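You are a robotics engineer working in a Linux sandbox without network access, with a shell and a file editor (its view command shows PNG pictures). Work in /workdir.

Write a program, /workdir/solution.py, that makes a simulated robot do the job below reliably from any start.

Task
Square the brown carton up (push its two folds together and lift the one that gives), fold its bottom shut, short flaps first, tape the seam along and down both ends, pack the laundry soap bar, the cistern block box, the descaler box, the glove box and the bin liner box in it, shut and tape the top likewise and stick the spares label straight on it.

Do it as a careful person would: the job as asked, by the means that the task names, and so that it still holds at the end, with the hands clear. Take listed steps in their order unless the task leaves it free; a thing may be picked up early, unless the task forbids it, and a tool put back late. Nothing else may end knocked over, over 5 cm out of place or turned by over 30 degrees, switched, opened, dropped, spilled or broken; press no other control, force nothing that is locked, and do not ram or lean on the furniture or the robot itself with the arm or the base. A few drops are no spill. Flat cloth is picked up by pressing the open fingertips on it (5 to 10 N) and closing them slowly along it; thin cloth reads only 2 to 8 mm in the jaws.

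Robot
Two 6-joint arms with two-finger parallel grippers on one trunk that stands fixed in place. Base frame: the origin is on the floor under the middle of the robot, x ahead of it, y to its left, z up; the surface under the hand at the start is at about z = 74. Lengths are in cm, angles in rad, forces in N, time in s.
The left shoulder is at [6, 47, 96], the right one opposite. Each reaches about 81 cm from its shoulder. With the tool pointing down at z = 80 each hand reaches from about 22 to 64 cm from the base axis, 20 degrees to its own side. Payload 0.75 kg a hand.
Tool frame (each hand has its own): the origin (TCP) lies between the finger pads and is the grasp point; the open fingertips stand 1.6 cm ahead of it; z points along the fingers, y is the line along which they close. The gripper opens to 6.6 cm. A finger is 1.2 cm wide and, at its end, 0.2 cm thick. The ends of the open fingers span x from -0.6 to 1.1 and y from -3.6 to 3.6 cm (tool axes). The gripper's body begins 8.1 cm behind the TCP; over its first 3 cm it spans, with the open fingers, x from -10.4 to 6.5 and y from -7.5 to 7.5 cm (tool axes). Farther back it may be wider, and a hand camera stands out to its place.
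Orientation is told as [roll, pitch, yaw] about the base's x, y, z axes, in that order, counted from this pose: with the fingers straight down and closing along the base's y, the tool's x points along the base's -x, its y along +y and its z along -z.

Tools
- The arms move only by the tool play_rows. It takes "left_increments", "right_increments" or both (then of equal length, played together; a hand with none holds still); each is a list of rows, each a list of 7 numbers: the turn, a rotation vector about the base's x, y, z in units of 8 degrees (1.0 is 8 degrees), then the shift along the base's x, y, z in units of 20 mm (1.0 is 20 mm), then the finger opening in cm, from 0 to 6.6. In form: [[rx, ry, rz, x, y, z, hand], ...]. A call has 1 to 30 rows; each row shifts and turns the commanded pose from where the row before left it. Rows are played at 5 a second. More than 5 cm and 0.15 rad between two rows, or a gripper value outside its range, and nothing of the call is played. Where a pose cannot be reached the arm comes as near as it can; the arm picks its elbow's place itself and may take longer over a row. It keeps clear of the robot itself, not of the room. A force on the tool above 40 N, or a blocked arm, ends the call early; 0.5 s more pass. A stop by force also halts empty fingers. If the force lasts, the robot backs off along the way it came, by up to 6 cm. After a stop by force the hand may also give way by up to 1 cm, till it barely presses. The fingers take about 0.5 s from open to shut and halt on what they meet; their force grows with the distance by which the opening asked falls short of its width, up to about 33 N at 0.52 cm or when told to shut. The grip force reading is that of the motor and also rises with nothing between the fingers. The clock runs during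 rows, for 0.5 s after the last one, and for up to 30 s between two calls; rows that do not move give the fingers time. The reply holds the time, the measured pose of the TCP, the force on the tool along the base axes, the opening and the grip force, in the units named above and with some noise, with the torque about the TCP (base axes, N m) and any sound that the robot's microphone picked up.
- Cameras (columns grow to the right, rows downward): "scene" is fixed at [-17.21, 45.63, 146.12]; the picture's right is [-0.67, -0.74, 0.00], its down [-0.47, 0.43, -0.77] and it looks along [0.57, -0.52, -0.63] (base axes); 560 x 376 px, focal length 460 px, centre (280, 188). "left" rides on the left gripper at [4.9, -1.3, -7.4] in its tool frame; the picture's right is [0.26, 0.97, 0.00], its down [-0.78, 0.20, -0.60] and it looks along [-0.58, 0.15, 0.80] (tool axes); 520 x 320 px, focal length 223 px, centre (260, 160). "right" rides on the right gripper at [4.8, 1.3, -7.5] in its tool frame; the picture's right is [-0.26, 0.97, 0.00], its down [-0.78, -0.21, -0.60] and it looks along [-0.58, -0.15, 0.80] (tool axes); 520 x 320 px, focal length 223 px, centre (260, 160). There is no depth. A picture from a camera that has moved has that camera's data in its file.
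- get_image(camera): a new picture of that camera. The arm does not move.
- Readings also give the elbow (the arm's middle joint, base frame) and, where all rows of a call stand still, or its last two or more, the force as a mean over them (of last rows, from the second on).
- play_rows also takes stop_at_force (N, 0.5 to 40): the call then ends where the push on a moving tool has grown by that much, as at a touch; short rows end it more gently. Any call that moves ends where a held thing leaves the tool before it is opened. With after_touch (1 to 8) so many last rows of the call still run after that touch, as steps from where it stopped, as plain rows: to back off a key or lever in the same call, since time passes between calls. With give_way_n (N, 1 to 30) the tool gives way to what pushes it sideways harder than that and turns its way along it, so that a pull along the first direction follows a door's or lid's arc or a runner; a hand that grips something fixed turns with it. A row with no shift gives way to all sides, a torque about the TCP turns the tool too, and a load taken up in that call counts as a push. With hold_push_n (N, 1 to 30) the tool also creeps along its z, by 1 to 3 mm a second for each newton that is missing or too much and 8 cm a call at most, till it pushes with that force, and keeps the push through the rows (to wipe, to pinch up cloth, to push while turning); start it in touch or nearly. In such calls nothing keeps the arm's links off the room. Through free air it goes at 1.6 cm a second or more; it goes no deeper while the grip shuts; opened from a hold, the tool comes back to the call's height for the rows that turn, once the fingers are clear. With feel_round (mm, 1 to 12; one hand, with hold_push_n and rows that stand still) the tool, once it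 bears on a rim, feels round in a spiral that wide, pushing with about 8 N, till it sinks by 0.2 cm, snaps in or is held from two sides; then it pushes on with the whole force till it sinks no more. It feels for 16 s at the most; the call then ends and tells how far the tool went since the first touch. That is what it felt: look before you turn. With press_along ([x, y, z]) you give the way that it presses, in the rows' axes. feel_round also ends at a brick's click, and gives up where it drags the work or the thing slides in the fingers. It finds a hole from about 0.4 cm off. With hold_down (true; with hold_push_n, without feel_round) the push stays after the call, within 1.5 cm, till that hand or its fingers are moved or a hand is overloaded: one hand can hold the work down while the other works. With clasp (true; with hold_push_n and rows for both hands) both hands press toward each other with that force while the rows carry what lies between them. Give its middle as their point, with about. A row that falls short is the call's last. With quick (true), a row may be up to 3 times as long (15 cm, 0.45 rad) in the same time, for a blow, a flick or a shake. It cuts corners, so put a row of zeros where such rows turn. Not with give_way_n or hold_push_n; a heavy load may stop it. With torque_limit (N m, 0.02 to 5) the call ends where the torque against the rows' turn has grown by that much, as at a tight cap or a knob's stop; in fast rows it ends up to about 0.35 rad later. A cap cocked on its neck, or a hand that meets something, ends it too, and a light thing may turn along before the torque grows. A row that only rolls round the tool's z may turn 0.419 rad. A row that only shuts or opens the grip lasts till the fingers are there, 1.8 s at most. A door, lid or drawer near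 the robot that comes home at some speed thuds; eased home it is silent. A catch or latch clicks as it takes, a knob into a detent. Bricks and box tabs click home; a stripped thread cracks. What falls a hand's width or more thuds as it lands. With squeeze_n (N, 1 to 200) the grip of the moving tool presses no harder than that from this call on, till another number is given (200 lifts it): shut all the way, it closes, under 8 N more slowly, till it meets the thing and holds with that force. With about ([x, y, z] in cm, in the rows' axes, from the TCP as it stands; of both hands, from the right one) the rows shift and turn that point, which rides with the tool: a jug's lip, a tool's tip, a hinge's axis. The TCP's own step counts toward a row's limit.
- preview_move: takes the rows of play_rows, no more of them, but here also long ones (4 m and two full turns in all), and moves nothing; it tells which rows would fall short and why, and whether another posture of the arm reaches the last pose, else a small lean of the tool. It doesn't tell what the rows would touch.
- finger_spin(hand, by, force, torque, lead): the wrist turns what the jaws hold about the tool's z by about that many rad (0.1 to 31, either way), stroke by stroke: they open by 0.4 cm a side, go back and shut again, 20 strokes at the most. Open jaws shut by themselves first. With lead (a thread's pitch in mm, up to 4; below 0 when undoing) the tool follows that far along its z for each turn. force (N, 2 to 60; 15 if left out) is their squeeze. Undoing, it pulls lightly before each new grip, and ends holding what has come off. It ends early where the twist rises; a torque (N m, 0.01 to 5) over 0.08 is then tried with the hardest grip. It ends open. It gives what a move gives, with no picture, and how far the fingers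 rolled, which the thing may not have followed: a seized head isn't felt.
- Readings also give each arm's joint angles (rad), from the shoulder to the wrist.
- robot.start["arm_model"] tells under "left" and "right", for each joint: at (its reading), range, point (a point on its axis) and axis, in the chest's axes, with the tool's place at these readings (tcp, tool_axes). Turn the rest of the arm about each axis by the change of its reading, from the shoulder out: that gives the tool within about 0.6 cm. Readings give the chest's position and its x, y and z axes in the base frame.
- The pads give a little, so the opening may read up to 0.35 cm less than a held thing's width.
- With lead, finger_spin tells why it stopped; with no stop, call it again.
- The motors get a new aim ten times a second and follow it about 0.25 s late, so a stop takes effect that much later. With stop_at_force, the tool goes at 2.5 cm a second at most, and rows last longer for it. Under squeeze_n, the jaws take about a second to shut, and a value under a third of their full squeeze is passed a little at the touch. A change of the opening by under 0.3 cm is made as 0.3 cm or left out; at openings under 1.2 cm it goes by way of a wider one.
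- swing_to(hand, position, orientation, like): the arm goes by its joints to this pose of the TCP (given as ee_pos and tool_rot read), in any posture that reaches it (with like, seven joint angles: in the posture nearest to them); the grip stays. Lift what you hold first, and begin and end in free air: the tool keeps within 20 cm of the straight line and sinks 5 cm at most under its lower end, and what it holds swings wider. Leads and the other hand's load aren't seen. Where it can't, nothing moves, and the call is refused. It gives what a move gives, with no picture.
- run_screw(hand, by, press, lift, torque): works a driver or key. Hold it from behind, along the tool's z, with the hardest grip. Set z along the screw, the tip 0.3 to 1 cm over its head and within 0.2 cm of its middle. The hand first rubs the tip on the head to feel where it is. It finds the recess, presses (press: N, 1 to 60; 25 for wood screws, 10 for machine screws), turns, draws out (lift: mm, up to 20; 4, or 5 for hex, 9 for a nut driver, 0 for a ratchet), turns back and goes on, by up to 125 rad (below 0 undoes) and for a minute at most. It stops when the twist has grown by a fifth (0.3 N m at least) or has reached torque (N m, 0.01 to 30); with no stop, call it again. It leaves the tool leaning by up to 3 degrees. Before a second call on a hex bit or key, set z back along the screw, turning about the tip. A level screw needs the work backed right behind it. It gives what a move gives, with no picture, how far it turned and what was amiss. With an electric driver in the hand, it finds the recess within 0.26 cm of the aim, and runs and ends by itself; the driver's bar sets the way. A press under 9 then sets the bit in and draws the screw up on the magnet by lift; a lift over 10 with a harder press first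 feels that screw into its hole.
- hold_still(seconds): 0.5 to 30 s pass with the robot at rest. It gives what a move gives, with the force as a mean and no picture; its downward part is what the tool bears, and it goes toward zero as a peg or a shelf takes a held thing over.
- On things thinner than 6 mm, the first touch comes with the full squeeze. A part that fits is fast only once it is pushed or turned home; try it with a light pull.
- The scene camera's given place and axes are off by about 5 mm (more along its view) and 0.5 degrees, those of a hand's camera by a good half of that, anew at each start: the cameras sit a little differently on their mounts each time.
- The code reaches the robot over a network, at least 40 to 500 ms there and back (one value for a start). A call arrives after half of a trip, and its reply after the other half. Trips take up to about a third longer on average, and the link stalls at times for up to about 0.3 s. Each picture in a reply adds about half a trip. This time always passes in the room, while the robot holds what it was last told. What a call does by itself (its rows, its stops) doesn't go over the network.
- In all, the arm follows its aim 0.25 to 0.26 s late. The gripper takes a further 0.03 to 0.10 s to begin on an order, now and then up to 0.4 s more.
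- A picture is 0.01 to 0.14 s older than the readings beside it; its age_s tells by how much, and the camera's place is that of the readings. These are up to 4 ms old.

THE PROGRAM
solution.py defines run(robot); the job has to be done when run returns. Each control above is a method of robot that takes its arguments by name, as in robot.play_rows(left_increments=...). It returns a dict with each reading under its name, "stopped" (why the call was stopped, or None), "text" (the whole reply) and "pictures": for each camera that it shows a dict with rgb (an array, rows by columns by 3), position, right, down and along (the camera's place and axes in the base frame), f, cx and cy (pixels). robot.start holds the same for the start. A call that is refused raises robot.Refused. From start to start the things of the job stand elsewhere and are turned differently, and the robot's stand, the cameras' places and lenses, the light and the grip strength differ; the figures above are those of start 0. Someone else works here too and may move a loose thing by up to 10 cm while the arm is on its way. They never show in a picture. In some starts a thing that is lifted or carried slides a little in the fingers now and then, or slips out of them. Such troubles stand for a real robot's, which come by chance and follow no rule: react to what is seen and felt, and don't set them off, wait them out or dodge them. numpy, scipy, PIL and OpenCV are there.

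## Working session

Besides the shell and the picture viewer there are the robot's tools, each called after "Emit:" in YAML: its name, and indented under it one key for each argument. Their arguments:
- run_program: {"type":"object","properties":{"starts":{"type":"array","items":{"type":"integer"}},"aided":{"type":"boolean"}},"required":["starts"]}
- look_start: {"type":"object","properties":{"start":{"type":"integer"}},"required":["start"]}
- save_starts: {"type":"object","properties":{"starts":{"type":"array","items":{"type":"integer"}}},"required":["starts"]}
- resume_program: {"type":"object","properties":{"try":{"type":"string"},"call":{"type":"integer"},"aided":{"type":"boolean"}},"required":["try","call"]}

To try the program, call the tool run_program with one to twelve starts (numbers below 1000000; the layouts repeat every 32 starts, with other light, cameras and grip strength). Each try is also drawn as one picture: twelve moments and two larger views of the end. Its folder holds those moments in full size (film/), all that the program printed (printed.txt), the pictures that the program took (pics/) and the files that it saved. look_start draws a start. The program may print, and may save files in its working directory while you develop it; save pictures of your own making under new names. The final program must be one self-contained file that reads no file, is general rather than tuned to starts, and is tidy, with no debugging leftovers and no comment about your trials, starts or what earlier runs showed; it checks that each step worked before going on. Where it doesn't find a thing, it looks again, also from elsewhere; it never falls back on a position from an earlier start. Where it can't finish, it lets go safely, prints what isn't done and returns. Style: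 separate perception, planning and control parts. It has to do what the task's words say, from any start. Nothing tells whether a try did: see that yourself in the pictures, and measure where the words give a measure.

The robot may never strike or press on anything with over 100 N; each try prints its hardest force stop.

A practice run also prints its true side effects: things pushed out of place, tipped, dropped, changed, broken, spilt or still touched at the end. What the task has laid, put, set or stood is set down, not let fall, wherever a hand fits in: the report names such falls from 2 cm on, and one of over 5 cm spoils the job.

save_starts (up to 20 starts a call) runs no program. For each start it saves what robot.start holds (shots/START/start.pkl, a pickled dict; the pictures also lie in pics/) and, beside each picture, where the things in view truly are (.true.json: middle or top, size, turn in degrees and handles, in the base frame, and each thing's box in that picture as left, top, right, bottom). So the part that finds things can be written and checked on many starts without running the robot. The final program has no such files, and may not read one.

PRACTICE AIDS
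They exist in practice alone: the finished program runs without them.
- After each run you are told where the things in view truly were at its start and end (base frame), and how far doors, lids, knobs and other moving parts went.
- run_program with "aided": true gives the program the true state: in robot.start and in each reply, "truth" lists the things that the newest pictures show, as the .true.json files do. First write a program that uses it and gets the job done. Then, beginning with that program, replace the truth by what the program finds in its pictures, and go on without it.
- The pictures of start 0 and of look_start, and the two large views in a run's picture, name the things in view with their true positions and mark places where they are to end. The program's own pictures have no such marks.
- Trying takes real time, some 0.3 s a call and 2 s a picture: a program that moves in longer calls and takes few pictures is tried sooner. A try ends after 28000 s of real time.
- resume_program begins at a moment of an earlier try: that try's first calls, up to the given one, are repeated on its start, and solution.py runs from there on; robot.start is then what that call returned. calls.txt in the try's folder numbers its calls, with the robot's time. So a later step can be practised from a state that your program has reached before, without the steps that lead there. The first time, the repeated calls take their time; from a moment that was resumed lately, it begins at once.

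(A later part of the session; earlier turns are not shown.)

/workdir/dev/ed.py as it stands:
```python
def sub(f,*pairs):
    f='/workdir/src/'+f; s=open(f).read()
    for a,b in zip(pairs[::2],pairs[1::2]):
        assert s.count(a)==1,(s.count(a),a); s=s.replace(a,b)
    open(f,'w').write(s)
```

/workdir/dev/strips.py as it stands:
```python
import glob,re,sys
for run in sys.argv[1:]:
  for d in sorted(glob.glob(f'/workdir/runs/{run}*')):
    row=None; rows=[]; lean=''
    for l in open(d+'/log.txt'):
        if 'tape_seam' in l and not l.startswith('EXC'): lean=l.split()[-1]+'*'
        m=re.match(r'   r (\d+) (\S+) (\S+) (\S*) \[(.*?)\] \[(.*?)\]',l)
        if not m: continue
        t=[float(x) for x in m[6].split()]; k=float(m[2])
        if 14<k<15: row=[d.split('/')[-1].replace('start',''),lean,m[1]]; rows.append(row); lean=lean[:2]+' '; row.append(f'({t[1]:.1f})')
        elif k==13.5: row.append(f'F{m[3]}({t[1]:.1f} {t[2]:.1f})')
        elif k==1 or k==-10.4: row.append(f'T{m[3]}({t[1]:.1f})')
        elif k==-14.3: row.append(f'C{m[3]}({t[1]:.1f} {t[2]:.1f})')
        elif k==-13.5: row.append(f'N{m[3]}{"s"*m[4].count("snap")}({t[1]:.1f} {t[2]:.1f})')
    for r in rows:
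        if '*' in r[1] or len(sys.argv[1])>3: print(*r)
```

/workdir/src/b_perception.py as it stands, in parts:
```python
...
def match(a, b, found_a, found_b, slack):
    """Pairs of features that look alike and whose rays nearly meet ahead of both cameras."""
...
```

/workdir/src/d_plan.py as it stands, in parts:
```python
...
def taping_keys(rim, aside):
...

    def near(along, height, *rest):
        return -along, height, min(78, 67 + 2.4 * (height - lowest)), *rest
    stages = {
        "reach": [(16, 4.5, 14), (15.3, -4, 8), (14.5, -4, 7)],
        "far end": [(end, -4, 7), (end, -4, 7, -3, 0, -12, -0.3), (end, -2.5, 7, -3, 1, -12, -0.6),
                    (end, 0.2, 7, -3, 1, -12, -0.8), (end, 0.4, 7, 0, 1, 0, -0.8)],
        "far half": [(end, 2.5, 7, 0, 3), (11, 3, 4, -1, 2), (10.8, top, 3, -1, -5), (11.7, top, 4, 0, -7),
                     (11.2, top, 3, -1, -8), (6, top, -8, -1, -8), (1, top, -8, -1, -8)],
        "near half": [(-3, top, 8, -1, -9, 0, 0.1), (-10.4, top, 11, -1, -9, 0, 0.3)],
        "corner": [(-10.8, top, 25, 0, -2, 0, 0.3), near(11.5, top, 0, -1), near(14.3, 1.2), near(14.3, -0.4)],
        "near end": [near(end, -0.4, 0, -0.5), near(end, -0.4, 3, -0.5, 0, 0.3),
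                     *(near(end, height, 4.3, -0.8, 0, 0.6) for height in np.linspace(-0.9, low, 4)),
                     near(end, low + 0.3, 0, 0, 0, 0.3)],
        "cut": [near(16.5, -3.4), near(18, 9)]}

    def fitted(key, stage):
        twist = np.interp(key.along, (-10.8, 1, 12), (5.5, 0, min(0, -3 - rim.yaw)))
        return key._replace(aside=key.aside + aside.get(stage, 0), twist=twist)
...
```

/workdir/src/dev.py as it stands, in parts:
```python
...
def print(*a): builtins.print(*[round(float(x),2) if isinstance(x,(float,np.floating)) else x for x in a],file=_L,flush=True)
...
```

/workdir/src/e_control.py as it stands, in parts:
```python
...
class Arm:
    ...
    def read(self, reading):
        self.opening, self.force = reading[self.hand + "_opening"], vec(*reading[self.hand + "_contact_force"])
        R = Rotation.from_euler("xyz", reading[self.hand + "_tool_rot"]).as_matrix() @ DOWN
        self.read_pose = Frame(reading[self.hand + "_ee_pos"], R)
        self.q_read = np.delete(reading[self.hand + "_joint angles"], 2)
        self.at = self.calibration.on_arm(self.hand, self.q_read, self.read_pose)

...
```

```bash
cd /workdir && cat src/e_control.py | sed -n 1,260p
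```

```text
# ======================================================================
# Control
# ======================================================================

class Arm:
    """One arm: where it is meant to be, where it is read to be, and what it was told.

    The joints trail their aim by their friction and sag under their weight, so the
    aim is put ahead of the wanted pose by as much.
    """

    def __init__(self, hand, reading, calibration):
        self.hand, self.calibration = hand, calibration
        self.bear()
        self.slack, self.push = np.zeros(6), np.zeros(3)
        self.read(reading)
        self.grip = self.opening if reading[hand + "_grip_force"] < 3 else 0.0
        self.restart()
        self.aim = self.aim_for(self.q)

    def bear(self, load=None, weight=0.0, contact=np.zeros(3)):
        """Note what the hand holds: its points and the one that it pushes with, in the tool's frame, and its weight."""
        self.load, self.weight, self.contact = load, weight, contact

    def read(self, reading):
        self.opening, self.force = reading[self.hand + "_opening"], vec(*reading[self.hand + "_contact_force"])
        R = Rotation.from_euler("xyz", reading[self.hand + "_tool_rot"]).as_matrix() @ DOWN
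        self.read_pose = Frame(reading[self.hand + "_ee_pos"], R)
        self.q_read = np.delete(reading[self.hand + "_joint angles"], 2)
        self.at = self.calibration.on_arm(self.hand, self.q_read, self.read_pose)

    @property
    def want(self):
        return Pose(*forward(self.hand, self.q)[:2], self.grip, self.push)

    @property
    def give(self):
        """How far something holds the tool off its wanted place."""
        return self.at.p - self.want.p

    @property
    def lowest_tip(self):
        return min(self.at.out([(0, side * self.opening / 2, TIP) for side in (1, -1)]), key=lambda p: p[2])

    def aim_for(self, q):
        p, R, points, axes = forward(self.hand, q)
        sag = GRAVITY_SAG * np.cross(axes, p - points)[:, 2]
        torque = np.cross(axes, p + R @ self.contact - points) @ self.push
        if self.weight:
            torque += np.cross(axes, p + R @ self.load.mean(0) - points)[:, 2] * self.weight
        ahead = FRICTION_LAG * self.slack + sag + torque / STIFFNESS
        p, R = forward(self.hand, q + ahead - self.calibration.offset[self.hand])[:2]
        return Frame(p - self.calibration.foot[self.hand], R)

    def row_to(self, q, grip, push=np.zeros(3)):
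        self.push = push
        self.slack = np.clip(self.slack + (q - self.q) / np.radians(0.1), -1, 1)
        aim = self.aim_for(q)
        turn, shift = to_rotvec(aim.R @ self.aim.R.T), aim.p - self.aim.p
        part = 1 / max(1, np.linalg.norm(turn) / 0.148, np.linalg.norm(shift) / 4.9)
        self.aim = Frame(self.aim.p + part * shift, from_rotvec(part * turn) @ self.aim.R)
        self.q, self.grip = q, float(np.clip(grip, 0, OPEN))
        return [*(np.degrees(part * turn) / 8).tolist(), *(part * shift / 2).tolist(), self.grip]

    def learn_offset(self):
        """In free air, what is left of the error is an error in the recorded aim."""
        twist = to_rotvec(self.at.R @ self.want.R.T)
        gain = 1.0 if np.linalg.norm(self.give) > 0.4 else 0.6
        self.aim = Frame(self.aim.p + gain * self.give, from_rotvec(gain * twist) @ self.aim.R)

    def learn_height(self):
        self.aim = Frame(self.aim.p + 0.8 * self.give * Z, self.aim.R)

    def restart(self):
        """Take the place where the arm has stopped as the wanted one."""
        q = self.q_read + self.calibration.offset[self.hand]
        self.q, self.aim = (track(self.hand, [self.at], q) or [q])[0], self.read_pose


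class Body:
    """Both arms, moved along paths of poses."""

    def __init__(self, robot, world):
        self.robot, self.world, self.calibration = robot, world, Calibration()
        self.arm = {hand: Arm(hand, robot.start, self.calibration) for hand in HANDS}
        self.reply, self.heard = robot.start, ""

    def adopt(self, calibration):
        self.calibration = calibration
        for arm in self.arm.values():
            arm.calibration, aim = calibration, arm.aim
            arm.read(self.reply)
            arm.restart()
            arm.aim = aim

    def picture(self, camera):
        picture = self.robot.get_image(camera=camera)["pictures"][camera]
        return self.calibration.correct(View(camera, picture, self.arm[camera].q_read if camera in HANDS else None))

    def take(self, reply):
        self.reply = reply
        self.heard += str(reply.get("heard") or "")
        for arm in self.arm.values():
            arm.read(reply)

    def play(self, runs, free=False, **options):
        """Play runs of (joint angles, grip) by hand; True if all of it was played."""
        length = max(len(run) for run in runs.values())
        calls = int(np.ceil(length / 30))
        for part in np.array_split(np.arange(length), calls):
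            rows = {hand + "_increments": [self.arm[hand].row_to(*run[min(k, len(run) - 1)]) for k in part]
                    for hand, run in runs.items()}
            self.take(self.robot.play_rows(**rows, **options))
            if self.reply["stopped"] or "out of reach" in self.reply["text"]:
                for hand in HANDS if self.reply["stopped"] else runs:
                    self.arm[hand].restart()
                return False
        for hand in runs:
            if free:
                self.arm[hand].learn_offset()
            elif "hold_push_n" in options:
                self.arm[hand].restart()
        return True

    def follow(self, paths, **options):
        """Follow a path of poses with each named hand, at the same time."""
        runs, lead_in = {}, {hand: line(self.arm[hand].want, path[0]) for hand, path in paths.items()}
        longest = max(map(len, lead_in.values()))
        for hand, path in paths.items():
            path = lead_in[hand] + lead_in[hand][-1:] * (longest - len(lead_in[hand])) + path[1:]
            joints = track(hand, path, self.arm[hand].q)
            if joints is None:
                raise Setback(f"the {hand} arm cannot follow its path")
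            runs[hand] = [(q, pose.grip, pose.push) for q, pose in zip(joints, path)]
        played = self.play(runs, **options)
        if not played and "stop_at_force" not in options:
            raise Setback(f"a move ended early ({self.reply['stopped'] or 'out of reach'})")
        return played

    def persevere(self, paths, **options):
        """Follow paths, and go on once more from where a passing jolt has stopped the hands."""
        try:
            self.follow(paths, **options)
        except Setback:
            if max(np.linalg.norm(self.arm[hand].force) for hand in paths) > 15:
                raise
            done = sum(cdist([pose.p for pose in path], [self.arm[hand].at.p]) for hand, path in paths.items()).argmin()
            self.follow({hand: path[done:] for hand, path in paths.items()}, **options)

    def probe(self, hand, path):
        """Follow a path unless something is in the way. The first stretch only turns the joints' friction round."""
        self.follow({hand: path[:2]})
        return self.follow({hand: path[2:]}, stop_at_force=16)

    def move(self, hand, pose, step=1.5, **options):
        return self.follow({hand: line(self.arm[hand].want, pose, step)}, **options)

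    def settle(self, hand):
        """In free air, bring the tool to its wanted place."""
        arm = self.arm[hand]
        if np.linalg.norm(arm.give) > 3:
            raise Setback(f"the {hand} arm is held up on its way")
        arm.learn_offset()
        self.grip(hand, arm.grip)

    def nudge(self, hand, by):
        arm = self.arm[hand]
        path = line(arm.want, shifted(arm.want, by))
        joints = loose_track(hand, [pose.p for pose in path], arm.q)
        self.play({hand: [(q, pose.grip, pose.push) for q, pose in zip(joints, path)]})
        if self.reply["stopped"]:
            raise Setback(f"a move ended early ({self.reply['stopped']})")

    def grip(self, hand, opening, **options):
        self.play({hand: [(self.arm[hand].q, opening, self.arm[hand].push)] * (8 if options else 3)}, **options)
        return self.arm[hand].opening

    def feel(self, hand, lowest):
        """Lower the fingertips bit by bit until they touch; gives their height."""
        arm, free = self.arm[hand], self.arm[hand].force[2]
        while arm.force[2] < free + 7 and arm.lowest_tip[2] - arm.give[2] > lowest:
            self.nudge(hand, -0.2 * Z)
        return arm.lowest_tip[2]

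    def feel_table(self, hand):
        """A fingertip that rests on the table tells the arm's own height best."""
        error = TABLE - self.feel(hand, TABLE - 1.2)
        if abs(error) > 0.6:
            raise Setback(f"the {hand} hand does not feel the table")
        self.calibration.foot[hand] += error * Z
        self.arm[hand].read(self.reply)

    def wait(self, seconds):
        self.take(self.robot.hold_still(seconds=seconds))

    def room(self, hand, grip, ignore):
        other = self.arm[OTHER[hand]]
        balls = body_balls(other.hand, other.q, other.grip, other.load)
        return Room(hand, self.world.obstacles(ignore), balls, grip, self.arm[hand].load)

    def swing(self, hand, q):
        arm = self.arm[hand]
        aim = arm.aim_for(q)
        try:
            self.take(self.robot.swing_to(hand=hand, position=aim.p.tolist(), like=np.insert(q, 2, 0).tolist(),
                                          orientation=Rotation.from_matrix(aim.R @ DOWN).as_euler("xyz").tolist()))
        except self.robot.Refused:
            return False
        if self.reply["stopped"]:
            arm.restart()
            raise Setback(f"a swing ended early ({self.reply['stopped']})")
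        arm.q, arm.aim = q, aim
        return True

    def drive(self, hand, stops, grip):
        """Go through joint-space stops. Rows cannot tell how a straight wrist is to bend, so a swing takes it past."""
        run = [q for a, b in zip([self.arm[hand].q, *stops], stops) for q in joint_steps(hand, a, b)]
        while run:
            first, past = straight_stretch(run)
            if first and not self.play({hand: [(q, grip) for q in run[:first]]}):
                return False
            if first == len(run):
                break
            landed = next((k for k in range(past, len(run))[:7:2] if self.swing(hand, run[k])), None)
            if landed is None or landed == len(run) - 1:
                return self.play({hand: [(q, grip) for q in run[landed or first:]]})
            run = run[landed:]
        return True

    def travel(self, hand, path, ignore=(), like=None):
        """Go through free air to the beginning of a path, in a posture fit for all of it and like some other."""
        arm, grip = self.arm[hand], path[0].grip
        room = self.room(hand, grip, ignore)
        for _ in range(3):
            near = arm.q if like is None else like
            goals = sorted(entries(hand, path), key=lambda q: np.abs(q - near).sum() + 3 * (q[4] * near[4] < 0))
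            route = next(filter(None, (room.route(arm.q, goal) for goal in goals if room.clearance(goal) > 0)), None)
            if route is None:
                raise Failure(f"the {hand} arm finds no way to where it has to go")
            if self.drive(hand, route[1:], grip) and np.linalg.norm(arm.give) < 3:
                arm.learn_offset()
                if np.abs(arm.q_read - arm.q).max() < 0.5:
                    return
            if self.reply["stopped"]:
                break
            arm.restart()
        raise Setback(f"the {hand} arm is held up on its way")

    def rest(self, hand):
        self.travel(hand, [Pose(vec(30, 0, 104) + 46 * SIDE[hand], DOWN, OPEN)])

    def can_reach(self, hand, pose):
        return any(self.room(hand, pose.grip, ()).clearance(q) > 2 for q in postures(hand, pose))


class Eyes:
    """Takes the cameras to where they see a thing, and keeps the world up to date."""
```

```bash
cd /workdir && for s in 114 153 154 156 148 152; do echo == $s; awk '/tape_seam/{n++} n==1' runs/172_start$s/log.txt | sed -n '1,/return_gun/p' | head -22 | cut -c1-150; done; for r in 168_ 171_; do python3 dev/strips.py $r | awk '$3<480' | cut -c1-140; done
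```

```text
== 114
220 tape_seam
220 take_gun
220 settle_gun
   r 254 14.5 0  [14.2 -0.  -4.4] [13.9  0.2 -4.6] 0.4
   r 255 13.5 2  [13.5 -0.8  0.1] [13.4 -0.  -0.8] 0.3
   r 259 1 4  [0.5 0.1 1.4] [-0.5 -0.6  1.5] 0.4
   h 261 (array([0.3, 0. , 0.6]), -10)
   r 264 -10.4 0  [-10.8   0.4   1.7] [-11.1  -2.1   1.4] 0.4
   r 268 16 -1 snap [16.  -0.   4.6] [15.6 -2.5  4.2] 0.1
   r 272 14.5 0  [14.4  0.2 -4.1] [14.3  0.9 -4.7] 0.2
   r 273 13.5 2  [13.7 -0.8  0.2] [13.6  0.1 -1. ] 0.3
   h 275 (array([1.1, 0. , 0.5]), -5)
   r 277 1 4  [0.6 0.  1.1] [-0.8 -1.3  1.5] 0.6
   r 279 -10.4 5  [-10.9   1.1   1.4] [-11.3   0.1   1.4] 0.4
   r 283 -14.3 0  [-14.1  -0.    0.1] [-14.2  -1.9  -0.5] 0.2
   h 285 (array([1. , 0. , 0.6]), -1)
   E 291 [-13.7  -0.9  -5.3] L76 cant15 h[-4.5 -1.4 -1.1] sw4 pry14.5 o2.52 F[-5.  2.  2.] 20.1
   r 292 -13.5 2  [-12.    0.1   0.1] [-13.7  -1.1  -4.3] 0.3
   r 296 -18 -1 snap [-16.7   0.   14. ] [-18.3  -1.    9.4] 0.1
300 STEP 6
300 lay_gun
   h 309 (array([1.2, 0. , 0.5]), -9)
== 153
310 tape_seam
310 take_gun
310 settle_gun
   r 344 14.5 0  [14.4 -0.  -4.3] [14.1 -0.5 -4.5] 0.3
   r 345 13.5 3  [13.6 -0.9  0. ] [13.5 -0.5 -0.7] 0.4
   r 349 1 4  [0.4 0.1 1.2] [-0.5 -0.8  1.5] 0.6
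   h 351 (array([0.5, 0. , 0.3]), -9)
   r 354 -10.4 0  [-10.6   0.3   1.5] [-10.6  -1.7   1.4] 0.2
   r 358 16 -1 snap [16.2 -0.   4.6] [15.6 -3.1  4.4] 0.2
   r 362 14.5 0  [14.3  0.1 -4.3] [13.9 -0.7 -4.4] 0.3
   r 363 13.5 3  [13.4 -0.9 -0. ] [13.5 -0.2 -0.7] 0.5
   r 367 1 5  [0.4 0.1 1.4] [-0.   0.4  1.5] 0.4
   r 371 -10.4 5  [-10.6   1.1   1.7] [-10.9   0.6   1.4] 0.3
   r 375 -14.3 0  [-14.6   0.2  -0.6] [-14.4  -0.9  -1.1] 0.4
   E 383 [-13.8   0.5  -6. ] L74 cant10 h[-5.  -0.9 -1.7] sw1 pry10.2 o2.43 F[-4.  0.  1.] 23.5
   r 384 -13.5 2  [-12.6   0.3  -1.1] [-13.9   0.4  -4.6] 0.2
   r 388 -18 -1 snap [-16.9  -0.1  12.4] [-18.2  -0.2   9. ] 0.1
392 STEP 6
392 lay_gun
   h 401 (array([1.1, 0. , 0.1]), -3)
   c 416 5 (35.2 -6.4 1) sh-2 [90 90 89 89] e[ 0.4 -0.2 -0.2] y-179.0 bb90 fb90 lb90 rb90 lw88
421 STEP 7
== 154
240 tape_seam
240 take_gun
240 settle_gun
   r 265 14.5 0  [14.5  0.1 -4.3] [14.4 -0.  -4.4] 0.3
   r 266 13.5 3  [13.3 -0.9 -0.1] [13.4  0.2 -0.8] 0.5
   r 270 1 6  [0.3 0.2 1.6] [-0.1 -0.1  1.5] 0.4
   r 275 -10.4 3  [-10.8   0.4   1.7] [-10.8  -0.9   1.4] 0.5
   r 279 16 -1 snap [16.  -0.1  4.5] [15.5 -2.2  4.1] 0.2
   r 283 14.5 0  [14.   0.  -4.8] [13.8 -0.5 -5. ] 0.8
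   r 284 13.5 3  [13.6 -0.8  0.5] [13.9 -0.5 -0.2] 0.2
   r 288 1 4  [0.6 0.2 1.7] [0.5 0.1 1.5] 0.2
   r 292 -10.4 6  [-10.6   1.1   1.7] [-10.7   0.6   1.5] 0.3
   r 296 -14.3 0  [-14.3  -0.   -0.5] [-14.   -1.4  -0.9] 0.1
   E 304 [-13.9  -0.4  -5.9] L74 cant1 h[-4.9 -0.1 -2. ] sw1 pry2.3 o2.2 F[-7.  1.  2.] 33.0
   r 305 -13.5 3  [-13.7   0.4  -4.7] [-13.9  -0.9  -5.7] 0.2
   r 309 -18 -1 snap [-17.8  -0.1   9.3] [-18.   -1.5   8.3] 0.2
313 STEP 6
313 lay_gun
   c 337 5 (35.4 -5.7 2) sh-2 [90 90 90 84] e[ 0.3  0.2 -0.2] y-179.0 bb90 fb90 lb90 rb90 lw88
343 STEP 7
   c 363 5 (41.2 -5.8 2) sh3 [ 0  0 -1  3] e[0.2 0.4 0.1] y-88.0 bb90 fb90 lb90 rb90 lw88
363 STEP 8
== 156
226 tape_seam
226 take_gun
226 settle_gun
   r 251 14.5 0  [14.5 -0.1 -4.3] [14.3 -0.9 -4.7] 0.3
   r 252 13.5 3  [13.5 -0.9  0.1] [13.7 -0.5 -0.8] 0.4
   r 256 1 6  [0.5 0.2 1.4] [-0.1 -0.7  1.5] 0.4
   r 261 -10.4 0  [-10.6   0.3   1.5] [-10.5  -1.4   1.4] 0.2
   r 265 16 -1 snap [16.2  0.   4.9] [15.6 -3.1  4.6] 0.4
   r 269 14.5 0  [14.1  0.  -4.7] [14.  -1.1 -4.9] 0.7
   r 270 13.5 3  [13.5 -0.7  0. ] [13.6 -0.6 -0.7] 0.4
   r 274 1 5  [0.3 0.2 1.3] [-0.4 -0.5  1.5] 0.6
   h 276 (array([0.9, 0. , 0.4]), -5)
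   r 278 -10.4 5  [-10.8   1.2   1.4] [-11.    0.3   1.5] 0.4
   r 282 -14.3 0  [-14.3   0.2  -0.1] [-14.2  -1.6  -0.5] 0.3
   E 290 [-13.7  -0.8  -6.1] L73 cant8 h[-4.7 -1.  -1.7] sw4 pry10.0 o2.4 F[-6.  4.  2.] 26.3
   r 291 -13.5 3  [-12.7   0.3  -1.6] [-13.8  -0.9  -4.8] 0.2
   r 295 -18 -1 snap [-17.   -0.1  12.1] [-17.9  -1.1   9. ] 0.1
299 STEP 6
299 lay_gun
  ! 303 ['heard: thud', 'stopped in row 11 (right hand): the held thing left the tool; the commanded pose is now the measured one']
Trying again: the right arm is held up on its way.
   c 323 5 (35.7 -5.4 1) sh-2 [90 90 88 88] e[ 0.1  0.4 -0.2] y-179.0 bb90 fb90 lb90 rb90 lw88
== 148
205 tape_seam
205 take_gun
205 settle_gun
   r 239 14.5 0  [14.3  0.  -4.4] [14.3 -0.2 -4.7] 0.5
   r 240 13.5 3  [13.5 -1.   0.1] [13.4  0.5 -0.6] 0.5
   r 244 1 4  [0.6 0.2 1.7] [0.1 0.3 1.6] 0.1
   r 249 -10.4 5  [-10.8   0.3   1.7] [-10.9   0.3   1.5] 0.3
   r 253 -14.3 0  [-14.4   0.1  -0.4] [-14.3  -0.6  -0.8] 0.1
   E 261 [-13.9   1.3  -5.6] L74 cant1 h[-5.1 -0.5 -2.1] sw-1 pry2.9 o2.2 F[-8.  2.  2.] 32.7
   r 262 -13.5 3  [-13.5   0.2  -4.6] [-13.8   1.1  -5.2] 0.3
   r 266 -18 -1 snap [-17.9  -0.    9.3] [-18.1   0.9   8.7] 0.1
270 STEP 6
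270 lay_gun
   c 294 5 (34.6 -5.6 -1) sh-3 [90 90 89 88] e[ 0.1  0.2 -0.2] y179.0 bb90 fb90 lb90 rb90 lw88
300 STEP 7
   c 319 5 (41.2 -5.5 -1) sh1 [0 0 0 0] e[0.3 0.6 0.1] y-91.0 bb90 fb90 lb90 rb90 lw88
319 STEP 8
319 carry
   c 336 5 (32.8 -6.6 -3) sh3 [ 0  0 -1  1] e[ 0.2  0.3 -0. ] y-3.0 bb90 fb90 lb90 rb90 lw88
336 STEP 9
336 pack laundry
   c 348 5 (32.8 -6.5 -3) sh3 [ 0  0 -1  4] e[ 0.2  0.4 -0. ] y-3.0 bb90 fb90 lb90 rb90 lw88
== 152
190 tape_seam
190 take_gun
190 settle_gun
   r 224 14.5 0  [14.2  0.  -4.2] [14.1  0.  -4.4] 0.2
   r 225 13.5 3  [13.8 -0.9  0.2] [13.7  0.2 -0.5] 0.3
   r 229 1 4  [0.6 0.2 1.7] [ 0.2 -0.6  1.5] 0.1
   r 234 -10.4 5  [-10.6   0.3   1.7] [-11.    0.1   1.5] 0.2
   r 238 -14.3 0  [-14.3   0.   -0.3] [-14.1  -0.8  -0.7] 0.0
   E 246 [-13.9   0.5  -5.4] L74 cant1 h[-4.7 -0.6 -2. ] sw0 pry3.0 o2.21 F[-8.  2.  1.] 33.1
   r 247 -13.5 3  [-13.5   0.3  -4.4] [-13.9   0.2  -5.3] 0.2
   r 251 -18 -1 snap [-17.9  -0.1   9.2] [-18.1  -0.2   8.4] 0.0
255 STEP 6
255 lay_gun
   c 279 5 (34.4 -5.1 -1) sh-3 [90 90 90 90] e[-0.2  0.2 -0.2] y178.0 bb90 fb90 lb90 rb90 lw88
285 STEP 7
   c 305 5 (41.2 -5.1 -0) sh1 [0 0 0 0] e[-0.1  0.6  0.1] y-91.0 bb90 fb90 lb90 rb90 lw88
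305 STEP 8
305 carry
   c 322 5 (32.5 -6.5 -3) sh3 [0 0 0 4] e[-0.3  0.6 -0.1] y-4.0 bb90 fb90 lb90 rb90 lw88
322 STEP 9
322 pack laundry
   c 334 5 (32.5 -6.5 -3) sh2 [0 0 0 4] e[-0.2  0.5 -0.1] y-4.0 bb90 fb90 lb90 rb90 lw88
168_136 78* 301 (-0.6) F2(-0.8 0.3) T4(-0.7) T6(-0.2) C0(-0.9 -0.6) N2(-0.8 -6.5)
168_137 78* 367 (-0.2) F3(-0.4 -0.7) T5(-0.2) T5(-0.1) C0(-1.1 -0.8) N2(-0.6 -5.3)
168_138 78* 267 (-0.0) F3(0.0 -0.7) T6(0.7) T5(-0.0) C0(-0.8 -0.7) N2(-0.5 -6.1)
168_139 78* 225 (0.5) F3(0.8 -0.8) T4(0.5) T5(-0.0) C0(-0.7 -0.8) N2(0.9 -5.5)
168_140 78* 234 (-0.6) F3(-1.3 -0.3) T4(0.1) T6(0.2) C0(-1.0 -1.0) N2(-0.8 -5.5)
168_141 78* 278 (0.8) F2(0.4 -0.3) T4(-0.1) T6(0.1) C0(-0.7 -0.7) N2(-0.7 -6.0)
168_142 78* 242 (1.0) F3(0.8 -0.5) T4(0.5) T6(0.2) C0(-0.8 -0.4) N3(0.4 -3.6)
168_143 78* 232 (0.4) F3(-0.1 -0.6) T4(-0.0) T5(-0.1) C0(-0.7 -2.5) N1(-0.1 -7.3)
168_144 78* 280 (1.0) F3(0.7 -1.2) T5(1.0) T6(1.6) C0(0.7 -1.1) N2(0.5 -4.6)
168_145 78* 269 (-0.2) F3(-0.3 0.0) T4(0.7) T6(0.9) C0(0.3 -0.4) N3(1.1 -3.9)
168_146 78* 244 (0.5) F3(0.6 -0.2) T4(-0.1) T6(0.3) C0(-0.5 -0.6) N3(0.7 -4.0)
168_147 78* 265 (0.4) F2(0.4 -0.4) T5(0.5) T5(0.4) C0(-0.6 -0.7) N2(1.1 -5.7)
171_110 tape_seam* 261 (0.6) F3(-0.7 0.1) T4(0.1) T6(0.4) C0(-0.4 -0.6) N3(0.2 -5.0)
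171_113 tape_seam* 280 (-0.2) F3(-0.2 -0.4) T6(-0.6) T5(-0.3) C0(-0.8 -0.5) N3(-0.5 -4.7)
171_114 tape_seam* 277 (0.3) F2(-0.6 -0.3) T5(-0.9) T1(-1.4)
171_114 ta  293 (-0.3) F2(-0.8 -0.6) T5(-0.3) T1(-1.7)
171_114 ta  308 (-0.6) F0(-0.9 -0.4)
171_114 ta  315 (1.1) F2(-0.2 -0.6) T4(-0.5) T5(0.5) C0(-1.2 -0.9) N2(-0.6 -5.8)
171_116 tape_seam* 240 (-0.2) F2(-0.1 -0.7) T4(-0.9) T2(-1.6)
171_116 ta  256 (-0.6) F1(-0.2 -1.1)
171_116 ta  263 (0.1) F0(-0.8 -0.6)
171_116 ta  270 (0.5) F2(0.8 -0.6) T4(-1.2) T-1(-0.5)
171_116 tape_seam* 331 (-0.1) F1(0.2 -0.3)
171_116 ta  338 (-0.4) F2(-1.3 -0.6) T2(-2.9)
171_116 ta  349 (0.1) F1(-0.9 -0.7)
171_116 ta  356 (-0.1) F1(-0.0 -0.6)
171_116 ta  363 (-0.4) F3(-0.3 -0.6) T4(1.2) T-1(5.1)
171_116 tape_seam* 424 (-0.6) F2(-0.1 -0.2) T4(-1.4) T2(-1.0)
171_116 ta  439 (-1.0) F2(-0.6 -1.0) T4(-1.5) T0(-2.1)
171_116 ta  454 (-1.0) F1(-0.6 -1.0)
171_116 ta  461 (0.1) F2(-0.9 -0.7) T-1(-4.3)
171_116 ta  472 (-1.4) F0(-2.2 -1.2)
171_116 ta  479 (-0.0) F2(0.3 -0.6) T4(0.6) T2(3.0)
171_142 tape_seam* 237 (0.8) F3(0.7 0.0) T4(-0.2) T6(-0.0) C0(-0.9 -0.3) N3(0.4 -5.0)
171_146 tape_seam* 239 (0.8) F3(0.3 -0.7) T4(-0.2) T5(-0.2) C0(-0.9 -0.8) N3(0.3 -4.9)
171_52 tape_seam* 242 (-0.0) F3(0.2 -0.9) T5(0.5) T5(0.1) C0(-0.8 -0.5) N3(-1.1 -4.8)
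171_68 tape_seam* 279 (0.0) F3(0.0 0.1) T4(-0.5) T6(-0.1) C0(-0.6 -0.5) N3(0.6 -5.1)
171_81 tape_seam* 286 (-0.2) F2(-0.6 -0.8) T4(-0.7) T5(-0.3) C0(-1.1 -0.8) N3(0.4 -5.0)
```

```bash
cd /workdir && cat > /tmp/st.py <<'E'
import glob,re,numpy as np,collections
R=collections.defaultdict(list)
for d in sorted(glob.glob('/workdir/runs/1[3-7]*_start*')):
    try: L=open(d+'/log.txt').read().split('\n')
    except: continue
    step=None; run=int(d.split('/')[-1][:3])
    for l in L:
        m=re.match(r'\d+ STEP (\d+)',l)
        if m: step=int(m[1])
        m=re.match(r'   r (\d+) (\S+) (\S+) (\S*) \[(.*?)\] \[(.*?)\]',l)
        if not m: continue
        k=float(m[2]); w=[float(x) for x in m[5].split()]; t=[float(x) for x in m[6].split()]
        if k in (1,-10.4,13.5,-13.5): R[k].append((run,step or 0,int(m[3]),w[1],t[1]))
for k,least in ((13.5,2),(1,3),(-10.4,4),(-13.5,1)):
    A=np.array(R[k],float); print('stage',k,len(A))
    for s in (5,16):
        B=A[(A[:,1]==s)&(A[:,0]>=150)]; print('  step',s,len(B),'true-want mean %.2f sd %.2f'%((B[:,4]-B[:,3]).mean(),(B[:,4]-B[:,3]).std()),'median true %.2f'%np.median(B[:,4]))
    for lo in np.arange(-2.4,2.4,.4):
        B=A[(A[:,4]>=lo-1e-6)&(A[:,4]<lo+.4-1e-6)]
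        if len(B): print('   %.1f..%.1f n=%d ok=%d'%(lo,lo+.4,len(B),(B[:,2]>=least).sum()))
E
python3 /tmp/st.py
```

```text
stage 13.5 312
  step 5 84 true-want mean 0.76 sd 0.50 median true -0.10
  step 16 73 true-want mean 1.32 sd 0.66 median true 0.40
   -2.4..-2.0 n=1 ok=0
   -1.6..-1.2 n=5 ok=4
   -1.2..-0.8 n=7 ok=5
   -0.8..-0.4 n=27 ok=24
   -0.4..-0.0 n=55 ok=54
   -0.0..0.4 n=75 ok=71
   0.4..0.8 n=74 ok=72
   0.8..1.2 n=40 ok=34
   1.2..1.6 n=12 ok=8
   1.6..2.0 n=7 ok=4
   2.0..2.4 n=1 ok=1
stage 1 281
  step 5 76 true-want mean -0.39 sd 0.79 median true -0.20
  step 16 68 true-want mean 0.01 sd 0.45 median true 0.15
   -2.0..-1.6 n=1 ok=0
   -1.6..-1.2 n=3 ok=3
   -1.2..-0.8 n=8 ok=6
   -0.8..-0.4 n=33 ok=31
   -0.4..-0.0 n=60 ok=58
   -0.0..0.4 n=73 ok=70
   0.4..0.8 n=56 ok=55
   0.8..1.2 n=18 ok=16
   1.2..1.6 n=11 ok=7
   1.6..2.0 n=5 ok=2
   2.0..2.4 n=4 ok=2
stage -10.4 252
  step 5 74 true-want mean -0.09 sd 0.97 median true 0.00
  step 16 67 true-want mean 0.40 sd 0.46 median true 0.30
   -2.4..-2.0 n=2 ok=0
   -2.0..-1.6 n=3 ok=0
   -1.6..-1.2 n=3 ok=0
   -1.2..-0.8 n=3 ok=0
   -0.8..-0.4 n=7 ok=4
   -0.4..-0.0 n=49 ok=48
   -0.0..0.4 n=71 ok=69
   0.4..0.8 n=51 ok=49
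   0.8..1.2 n=37 ok=36
   1.2..1.6 n=12 ok=12
   1.6..2.0 n=6 ok=5
   2.0..2.4 n=1 ok=0
stage -13.5 221
  step 5 62 true-want mean -0.01 sd 0.65 median true 0.30
  step 16 67 true-want mean -0.11 sd 0.91 median true 0.10
   -2.4..-2.0 n=1 ok=1
   -2.0..-1.6 n=4 ok=2
   -1.6..-1.2 n=5 ok=5
   -1.2..-0.8 n=25 ok=25
   -0.8..-0.4 n=33 ok=32
   -0.4..-0.0 n=30 ok=27
   -0.0..0.4 n=46 ok=44
   0.4..0.8 n=29 ok=28
   0.8..1.2 n=32 ok=31
   1.2..1.6 n=8 ok=6
   1.6..2.0 n=4 ok=3
   2.0..2.4 n=2 ok=1
```

```bash
cd /workdir && PYTHONPATH=dev python3 - <<'E'
from ed import sub
sub('d_plan.py','(6, top, -8, -1, -8), (1, top, -8, -1, -8)],','(6, top, -8, -1, -8), (1, top, -8, -1, -8, 0, 0.2)],',
 '[(-3, top, 8, -1, -9, 0, 0.1), (-10.4, top, 11, -1, -9, 0, 0.3)]','[(-3, top, 8, -1, -9, 0, 0.5), (-10.4, top, 11, -1, -9, 0, 0.7)]',
 '(-10.8, top, 25, 0, -2, 0, 0.3)','(-10.8, top, 25, 0, -2, 0, 0.5)')
E
sed -n 520,540p src/f_job.py; cat src/a_geometry.py
```

```text
            self.body.nudge(hand, Z - 6 * arm.want.R[:, 2])
            self.body.nudge(hand, 3 * Z)
        for hand in hands:
            self.body.rest(hand)


def run(robot):
    job = Job(robot)
    steps = job.steps()
    try:
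        while steps:
            job.attempt(steps[0][1])
            steps.pop(0)
    except (Failure, robot.Refused) as failure:
        print(f"Given up: {failure}. Not done: {'; '.join(name for name, _ in steps)}.")
        with suppress(Failure, robot.Refused):
            job.let_go()
    else:
        print("The carton is packed, taped and labelled.")
"""Erect a flat carton, tape its bottom, pack it, tape its top and label it.

Parts, in order: geometry, arm model, perception, planning, control, the job.
Lengths are in cm, angles in degrees unless they are joint angles.
"""
from collections import namedtuple
from contextlib import suppress
from copy import copy
from functools import partial
from itertools import product

import cv2
import numpy as np
from scipy import ndimage, optimize, sparse
from scipy.sparse import csgraph
from scipy.spatial import KDTree
from scipy.spatial.distance import cdist
from scipy.spatial.transform import Rotation

# ======================================================================
# Geometry
# ======================================================================

X, Y, Z = np.eye(3)
DOWN = np.diag([-1.0, 1.0, -1.0])
HANDS = ("left", "right")
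SIDE = {"left": Y, "right": -Y}
OTHER = {"left": "right", "right": "left"}
OPEN = 6.6
TIP = 1.6

Pose = namedtuple("Pose", "p R grip push", defaults=[np.zeros(3)])


class Failure(Exception):
    """A step of the job could not be done."""


class Setback(Failure):
    """A step did not work, but may if it is tried again."""


def vec(*values):
    return np.array(values, float)


def unit(v):
    return np.asarray(v, float) / np.linalg.norm(v)


def sind(a):
    return np.sin(np.radians(a))


def cosd(a):
    return np.cos(np.radians(a))


def heading(v):
    return np.degrees(np.arctan2(v[1], v[0]))


def wrap(angle, period=360.0):
    return (angle + period / 2) % period - period / 2


def from_rotvec(w):
    return cv2.Rodrigues(np.asarray(w, float))[0]


def to_rotvec(R):
    return Rotation.from_matrix(R).as_rotvec()


def rot(axis, angle):
    return from_rotvec(unit(axis) * np.radians(angle))


def tool_axes(z, x):
    """Tool orientation with the fingers along z and the camera's side toward x."""
    z = unit(z)
    x = unit(x - z * (x @ z))
    return np.column_stack([x, np.cross(z, x), z])


def shifted(pose, by, grip=None):
    return Pose(pose.p + by, pose.R, pose.grip if grip is None else grip)


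def line(a, b, step=1.5, turn=0.08):
    """Poses from a (left out) to b."""
    w = to_rotvec(b.R @ a.R.T)
    n = int(np.ceil(max(np.linalg.norm(b.p - a.p) / step, np.linalg.norm(w) / turn,
                        np.linalg.norm(b.push - a.push) / 4, 1e-6)))
    return [Pose(a.p + (b.p - a.p) * t, from_rotvec(w * t) @ a.R, b.grip, a.push + (b.push - a.push) * t)
            for t in np.arange(1, n + 1) / n]


def descent(pose, height):
    return [shifted(pose, height * Z)] + line(shifted(pose, height * Z), pose)


def advance(pose, distance=8):
    """Up to a pose along the fingers, so that the hand's camera sees where they go."""
    start = shifted(pose, -distance * pose.R[:, 2])
    return [start] + line(start, pose)


def sweep(pose_at, keys, step=1.0, turn=0.08):
    """Poses of pose_at(*key) as its arguments run evenly through the keys."""
    path = [pose_at(*keys[0])]
    for a, b in zip(keys, keys[1:]):
        a, b = vec(*a), vec(*b)
        middle, end = pose_at(*(a + b) / 2), pose_at(*b)
        n = len(line(path[-1], middle, step, turn)) + len(line(middle, end, step, turn))
        path += [pose_at(*(a + (b - a) * t)) for t in np.arange(1, n + 1) / n]
    return path


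def sweep_both(pose_at, keys, step=1.0, turn=0.08):
    """The same for both hands, in step; pose_at takes the hand first."""
    keys = np.array(keys, float)
    even = [keys[0]]
    for a, b in zip(keys, keys[1:]):
        n = max(len(sweep(partial(pose_at, hand), (a, b), step, turn)) for hand in HANDS)
        even += list(np.linspace(a, b, n)[1:])
    return {hand: [pose_at(hand, *key) for key in even] for hand in HANDS}


def gauss_newton(residuals, values, step=1e-3):
    """One step toward the least sum of squares."""
    now = residuals(values)
    slopes = np.column_stack([(residuals(values + d) - now) / step for d in np.eye(len(values)) * step])
    return values - np.linalg.lstsq(slopes, now, rcond=None)[0]


class Frame:
    """A place and three axes."""

    def __init__(self, p, R):
        self.p, self.R = np.asarray(p, float), np.asarray(R, float)

    @property
    def yaw(self):
        return heading(self.R[:, 0])

    def out(self, points):
        return np.asarray(points, float) @ self.R.T + self.p

    def into(self, points):
        return (np.asarray(points, float) - self.p) @ self.R

    @property
    def inverse(self):
        return Frame(-self.p @ self.R, self.R.T)

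    def moved(self, x, y, yaw):
        other = copy(self)
        other.p, other.R = self.p + (x, y, 0), rot(Z, yaw) @ self.R
        return other

    def frame(self, local):
        return Frame(self.out(local.p), self.R @ local.R)

    def block(self, local):
        return Block(self.out(local.p), self.R @ local.R, local.size)

    def pose(self, local):
        return Pose(self.out(local.p), self.R @ local.R, local.grip, self.R @ local.push)


def alike(a, b, distance, angle):
    """Whether two frames differ by less than a distance and an angle."""
    return np.linalg.norm(a.p - b.p) < distance and np.linalg.norm(to_rotvec(a.R @ b.R.T)) < np.radians(angle)


def regripped(path, held, seen):
    """A path made for a thing at `held` in the tool's frame, changed for that thing lying at `seen`."""
    change = held.frame(seen.inverse)
    return [pose._replace(p=pose.p + pose.R @ change.p, R=pose.R @ change.R) for pose in path]


def upright(x, y, z, yaw):
    return Frame((x, y, z), rot(Z, yaw))


class Block(Frame):
    """A box, given by its middle, axes and size."""

    def __init__(self, p, R, size):
        super().__init__(p, R)
        self.size = np.asarray(size, float)

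    def distance(self, points):
        d = np.abs(self.into(points)) - self.size / 2
        return np.linalg.norm(np.maximum(d, 0), axis=-1) + np.minimum(d.max(axis=-1), 0)

    def surface(self, spacing=2.5):
        ticks = [np.linspace(-1, 1, int(np.ceil(s / spacing)) + 1) for s in self.size]
        grid = np.stack(np.meshgrid(*ticks), -1).reshape(-1, 3)
        return self.out(grid[np.abs(grid).max(1) == 1] * self.size / 2)


def span(low, high):
    """The upright block between two corners."""
    low, high = vec(*low), vec(*high)
    return Block((low + high) / 2, np.eye(3), high - low)


# ======================================================================
# Arm model
# ======================================================================

UPPER_ARM, FOREARM, HAND_LENGTH, ELBOW_OFFSET = 30.58, 30.0, 20.0, 0.196
REACH = 59.4
JOINT_LOW = vec(-3.0, -1.75, 0.1, -2.92, -1.74, -2.92)
JOINT_HIGH = vec(3.0, 1.18, 3.0, 2.92, 2.11, 2.92)
FRICTION_LAG = np.radians([0.17, 0.56, 0.45, 0.2, 0.22, 0.18])
GRAVITY_SAG = np.radians([0.0, 0.92, 0.8, 1.0, 1.05, 0.0]) / 50
STIFFNESS = 100 * vec(43, 265, 227, 78, 37, 10.4)
FLANGE = np.array([[0.0, 0, 1], [0, 1, 0], [-1, 0, 0]])

GRIPPER_BODY = np.vstack([span(low, high).surface() for low, high in (
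    ((-2.5, -7.5, -9.9), (2.5, 7.5, -7.4)),
    ((4.5, -2.5, -8.8), (6.5, 2.5, -6.6)),
    ((-11.5, -2.3, -14.2), (-6.5, 2.3, -10.1)),
    ((-3.5, -3.5, -22.4), (3.5, 3.5, -9.9)))])
FINGER = np.array([(s * w, y, TIP - d) for s in (-1, 1) for d, w, t in (
    (0, 0.5, 0.2), (1.5, 1.0, 0.9), (3, 1.5, 1.6), (5, 2.1, 2.5), (7, 2.5, 2.5)) for y in (0, t)])


def gripper_points(grip):
    finger = FINGER + Y * grip / 2
    return np.vstack([finger, finger * (1, -1, 1), GRIPPER_BODY])


def shoulder(hand):
    return vec(6, 0, 96) + 47 * SIDE[hand]


def forward(hand, q):
    """TCP, tool axes, and each joint's point and axis."""
    sign = -SIDE[hand][1]
    waist = from_rotvec(Z * sign * q[0])
    fore = waist @ from_rotvec(Y * (q[1] + q[2] - np.pi / 2))
    rolled = fore @ from_rotvec(X * sign * q[3])
    R = rolled @ from_rotvec(Y * q[4]) @ from_rotvec(X * sign * q[5]) @ FLANGE
    base = shoulder(hand)
    elbow = base + waist @ from_rotvec(Y * (q[1] + ELBOW_OFFSET)) @ Z * UPPER_ARM
    wrist = elbow + fore[:, 0] * FOREARM
    points = np.array([base, base, elbow, wrist, wrist, wrist])
    axes = np.array([sign * Z, waist[:, 1], waist[:, 1], sign * fore[:, 0], rolled[:, 1], sign * R[:, 2]])
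    return wrist + HAND_LENGTH * R[:, 2], R, points, axes


def postures(hand, pose):
    """All joint angles that reach the pose."""
    sign = -SIDE[hand][1]
    w = pose.p - HAND_LENGTH * pose.R[:, 2] - shoulder(hand)
    dist = np.linalg.norm(w)
    if not 12 < dist < REACH:
        return []
    waist, rise = np.arctan2(w[1], w[0]), np.arcsin(w[2] / dist)
    at_shoulder = np.arccos((UPPER_ARM ** 2 + dist ** 2 - FOREARM ** 2) / (2 * UPPER_ARM * dist))
    pitch = np.arccos((FOREARM ** 2 + dist ** 2 - UPPER_ARM ** 2) / (2 * FOREARM * dist)) - rise
    lift = np.pi / 2 - rise - at_shoulder - ELBOW_OFFSET
    W = (from_rotvec(Z * waist) @ from_rotvec(Y * pitch)).T @ pose.R @ FLANGE.T
    found = [vec(sign * waist, lift, pitch + np.pi / 2 - lift,
                 sign * np.arctan2(f * W[1, 0], -f * W[2, 0]),
                 f * np.arccos(np.clip(W[0, 0], -1, 1)),
                 sign * np.arctan2(f * W[0, 1], f * W[0, 2])) for f in (1, -1)]
    return [q for q in found if (q > JOINT_LOW).all() and (q < JOINT_HIGH).all()]


def track(hand, path, q):
    """Joint angles along a path that begins near q; None if the arm cannot follow it."""
    joints = []
    for pose in path:
        near = [n for n in postures(hand, pose) if np.abs(n - q).max() < 0.7]
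        if not near:
            return None
        q = near[0]
        joints.append(q)
    return joints


def loose_track(hand, points, q):
    """Joint angles that take the TCP through some points. The tool turns where the wrist would else come straight or to an end."""
    joints = []
    for p in points:
        near = [n for n in postures(hand, Pose(p, forward(hand, q)[1], 0))
                if np.abs(n - q).max() < 0.3 and abs(n[4]) > min(0.25, abs(q[4]))]
        stiff = gauss_newton(lambda arm: forward(hand, np.r_[arm, q[3:]])[0] - p, q[:3])
        q = near[0] if near else np.r_[np.clip(stiff, q[:3] - 0.15, q[:3] + 0.15), q[3:]]
        joints.append(q)
    return joints


def entries(hand, path):
    """The postures at the path's first pose from which all of it can be followed."""
    return [q for q in postures(hand, path[0]) if track(hand, path, q)]


def ease(hand, path):
    """How far (rad) the best way of following a path stays from the joints' ends and from a straight wrist."""
    runs = [np.array(run) for q in postures(hand, path[0]) if (run := track(hand, path, q))]
    return max((min((run - JOINT_LOW).min(), (JOINT_HIGH - run).min(), np.abs(run[:, 4]).min()) for run in runs),
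               default=-1.0)
```

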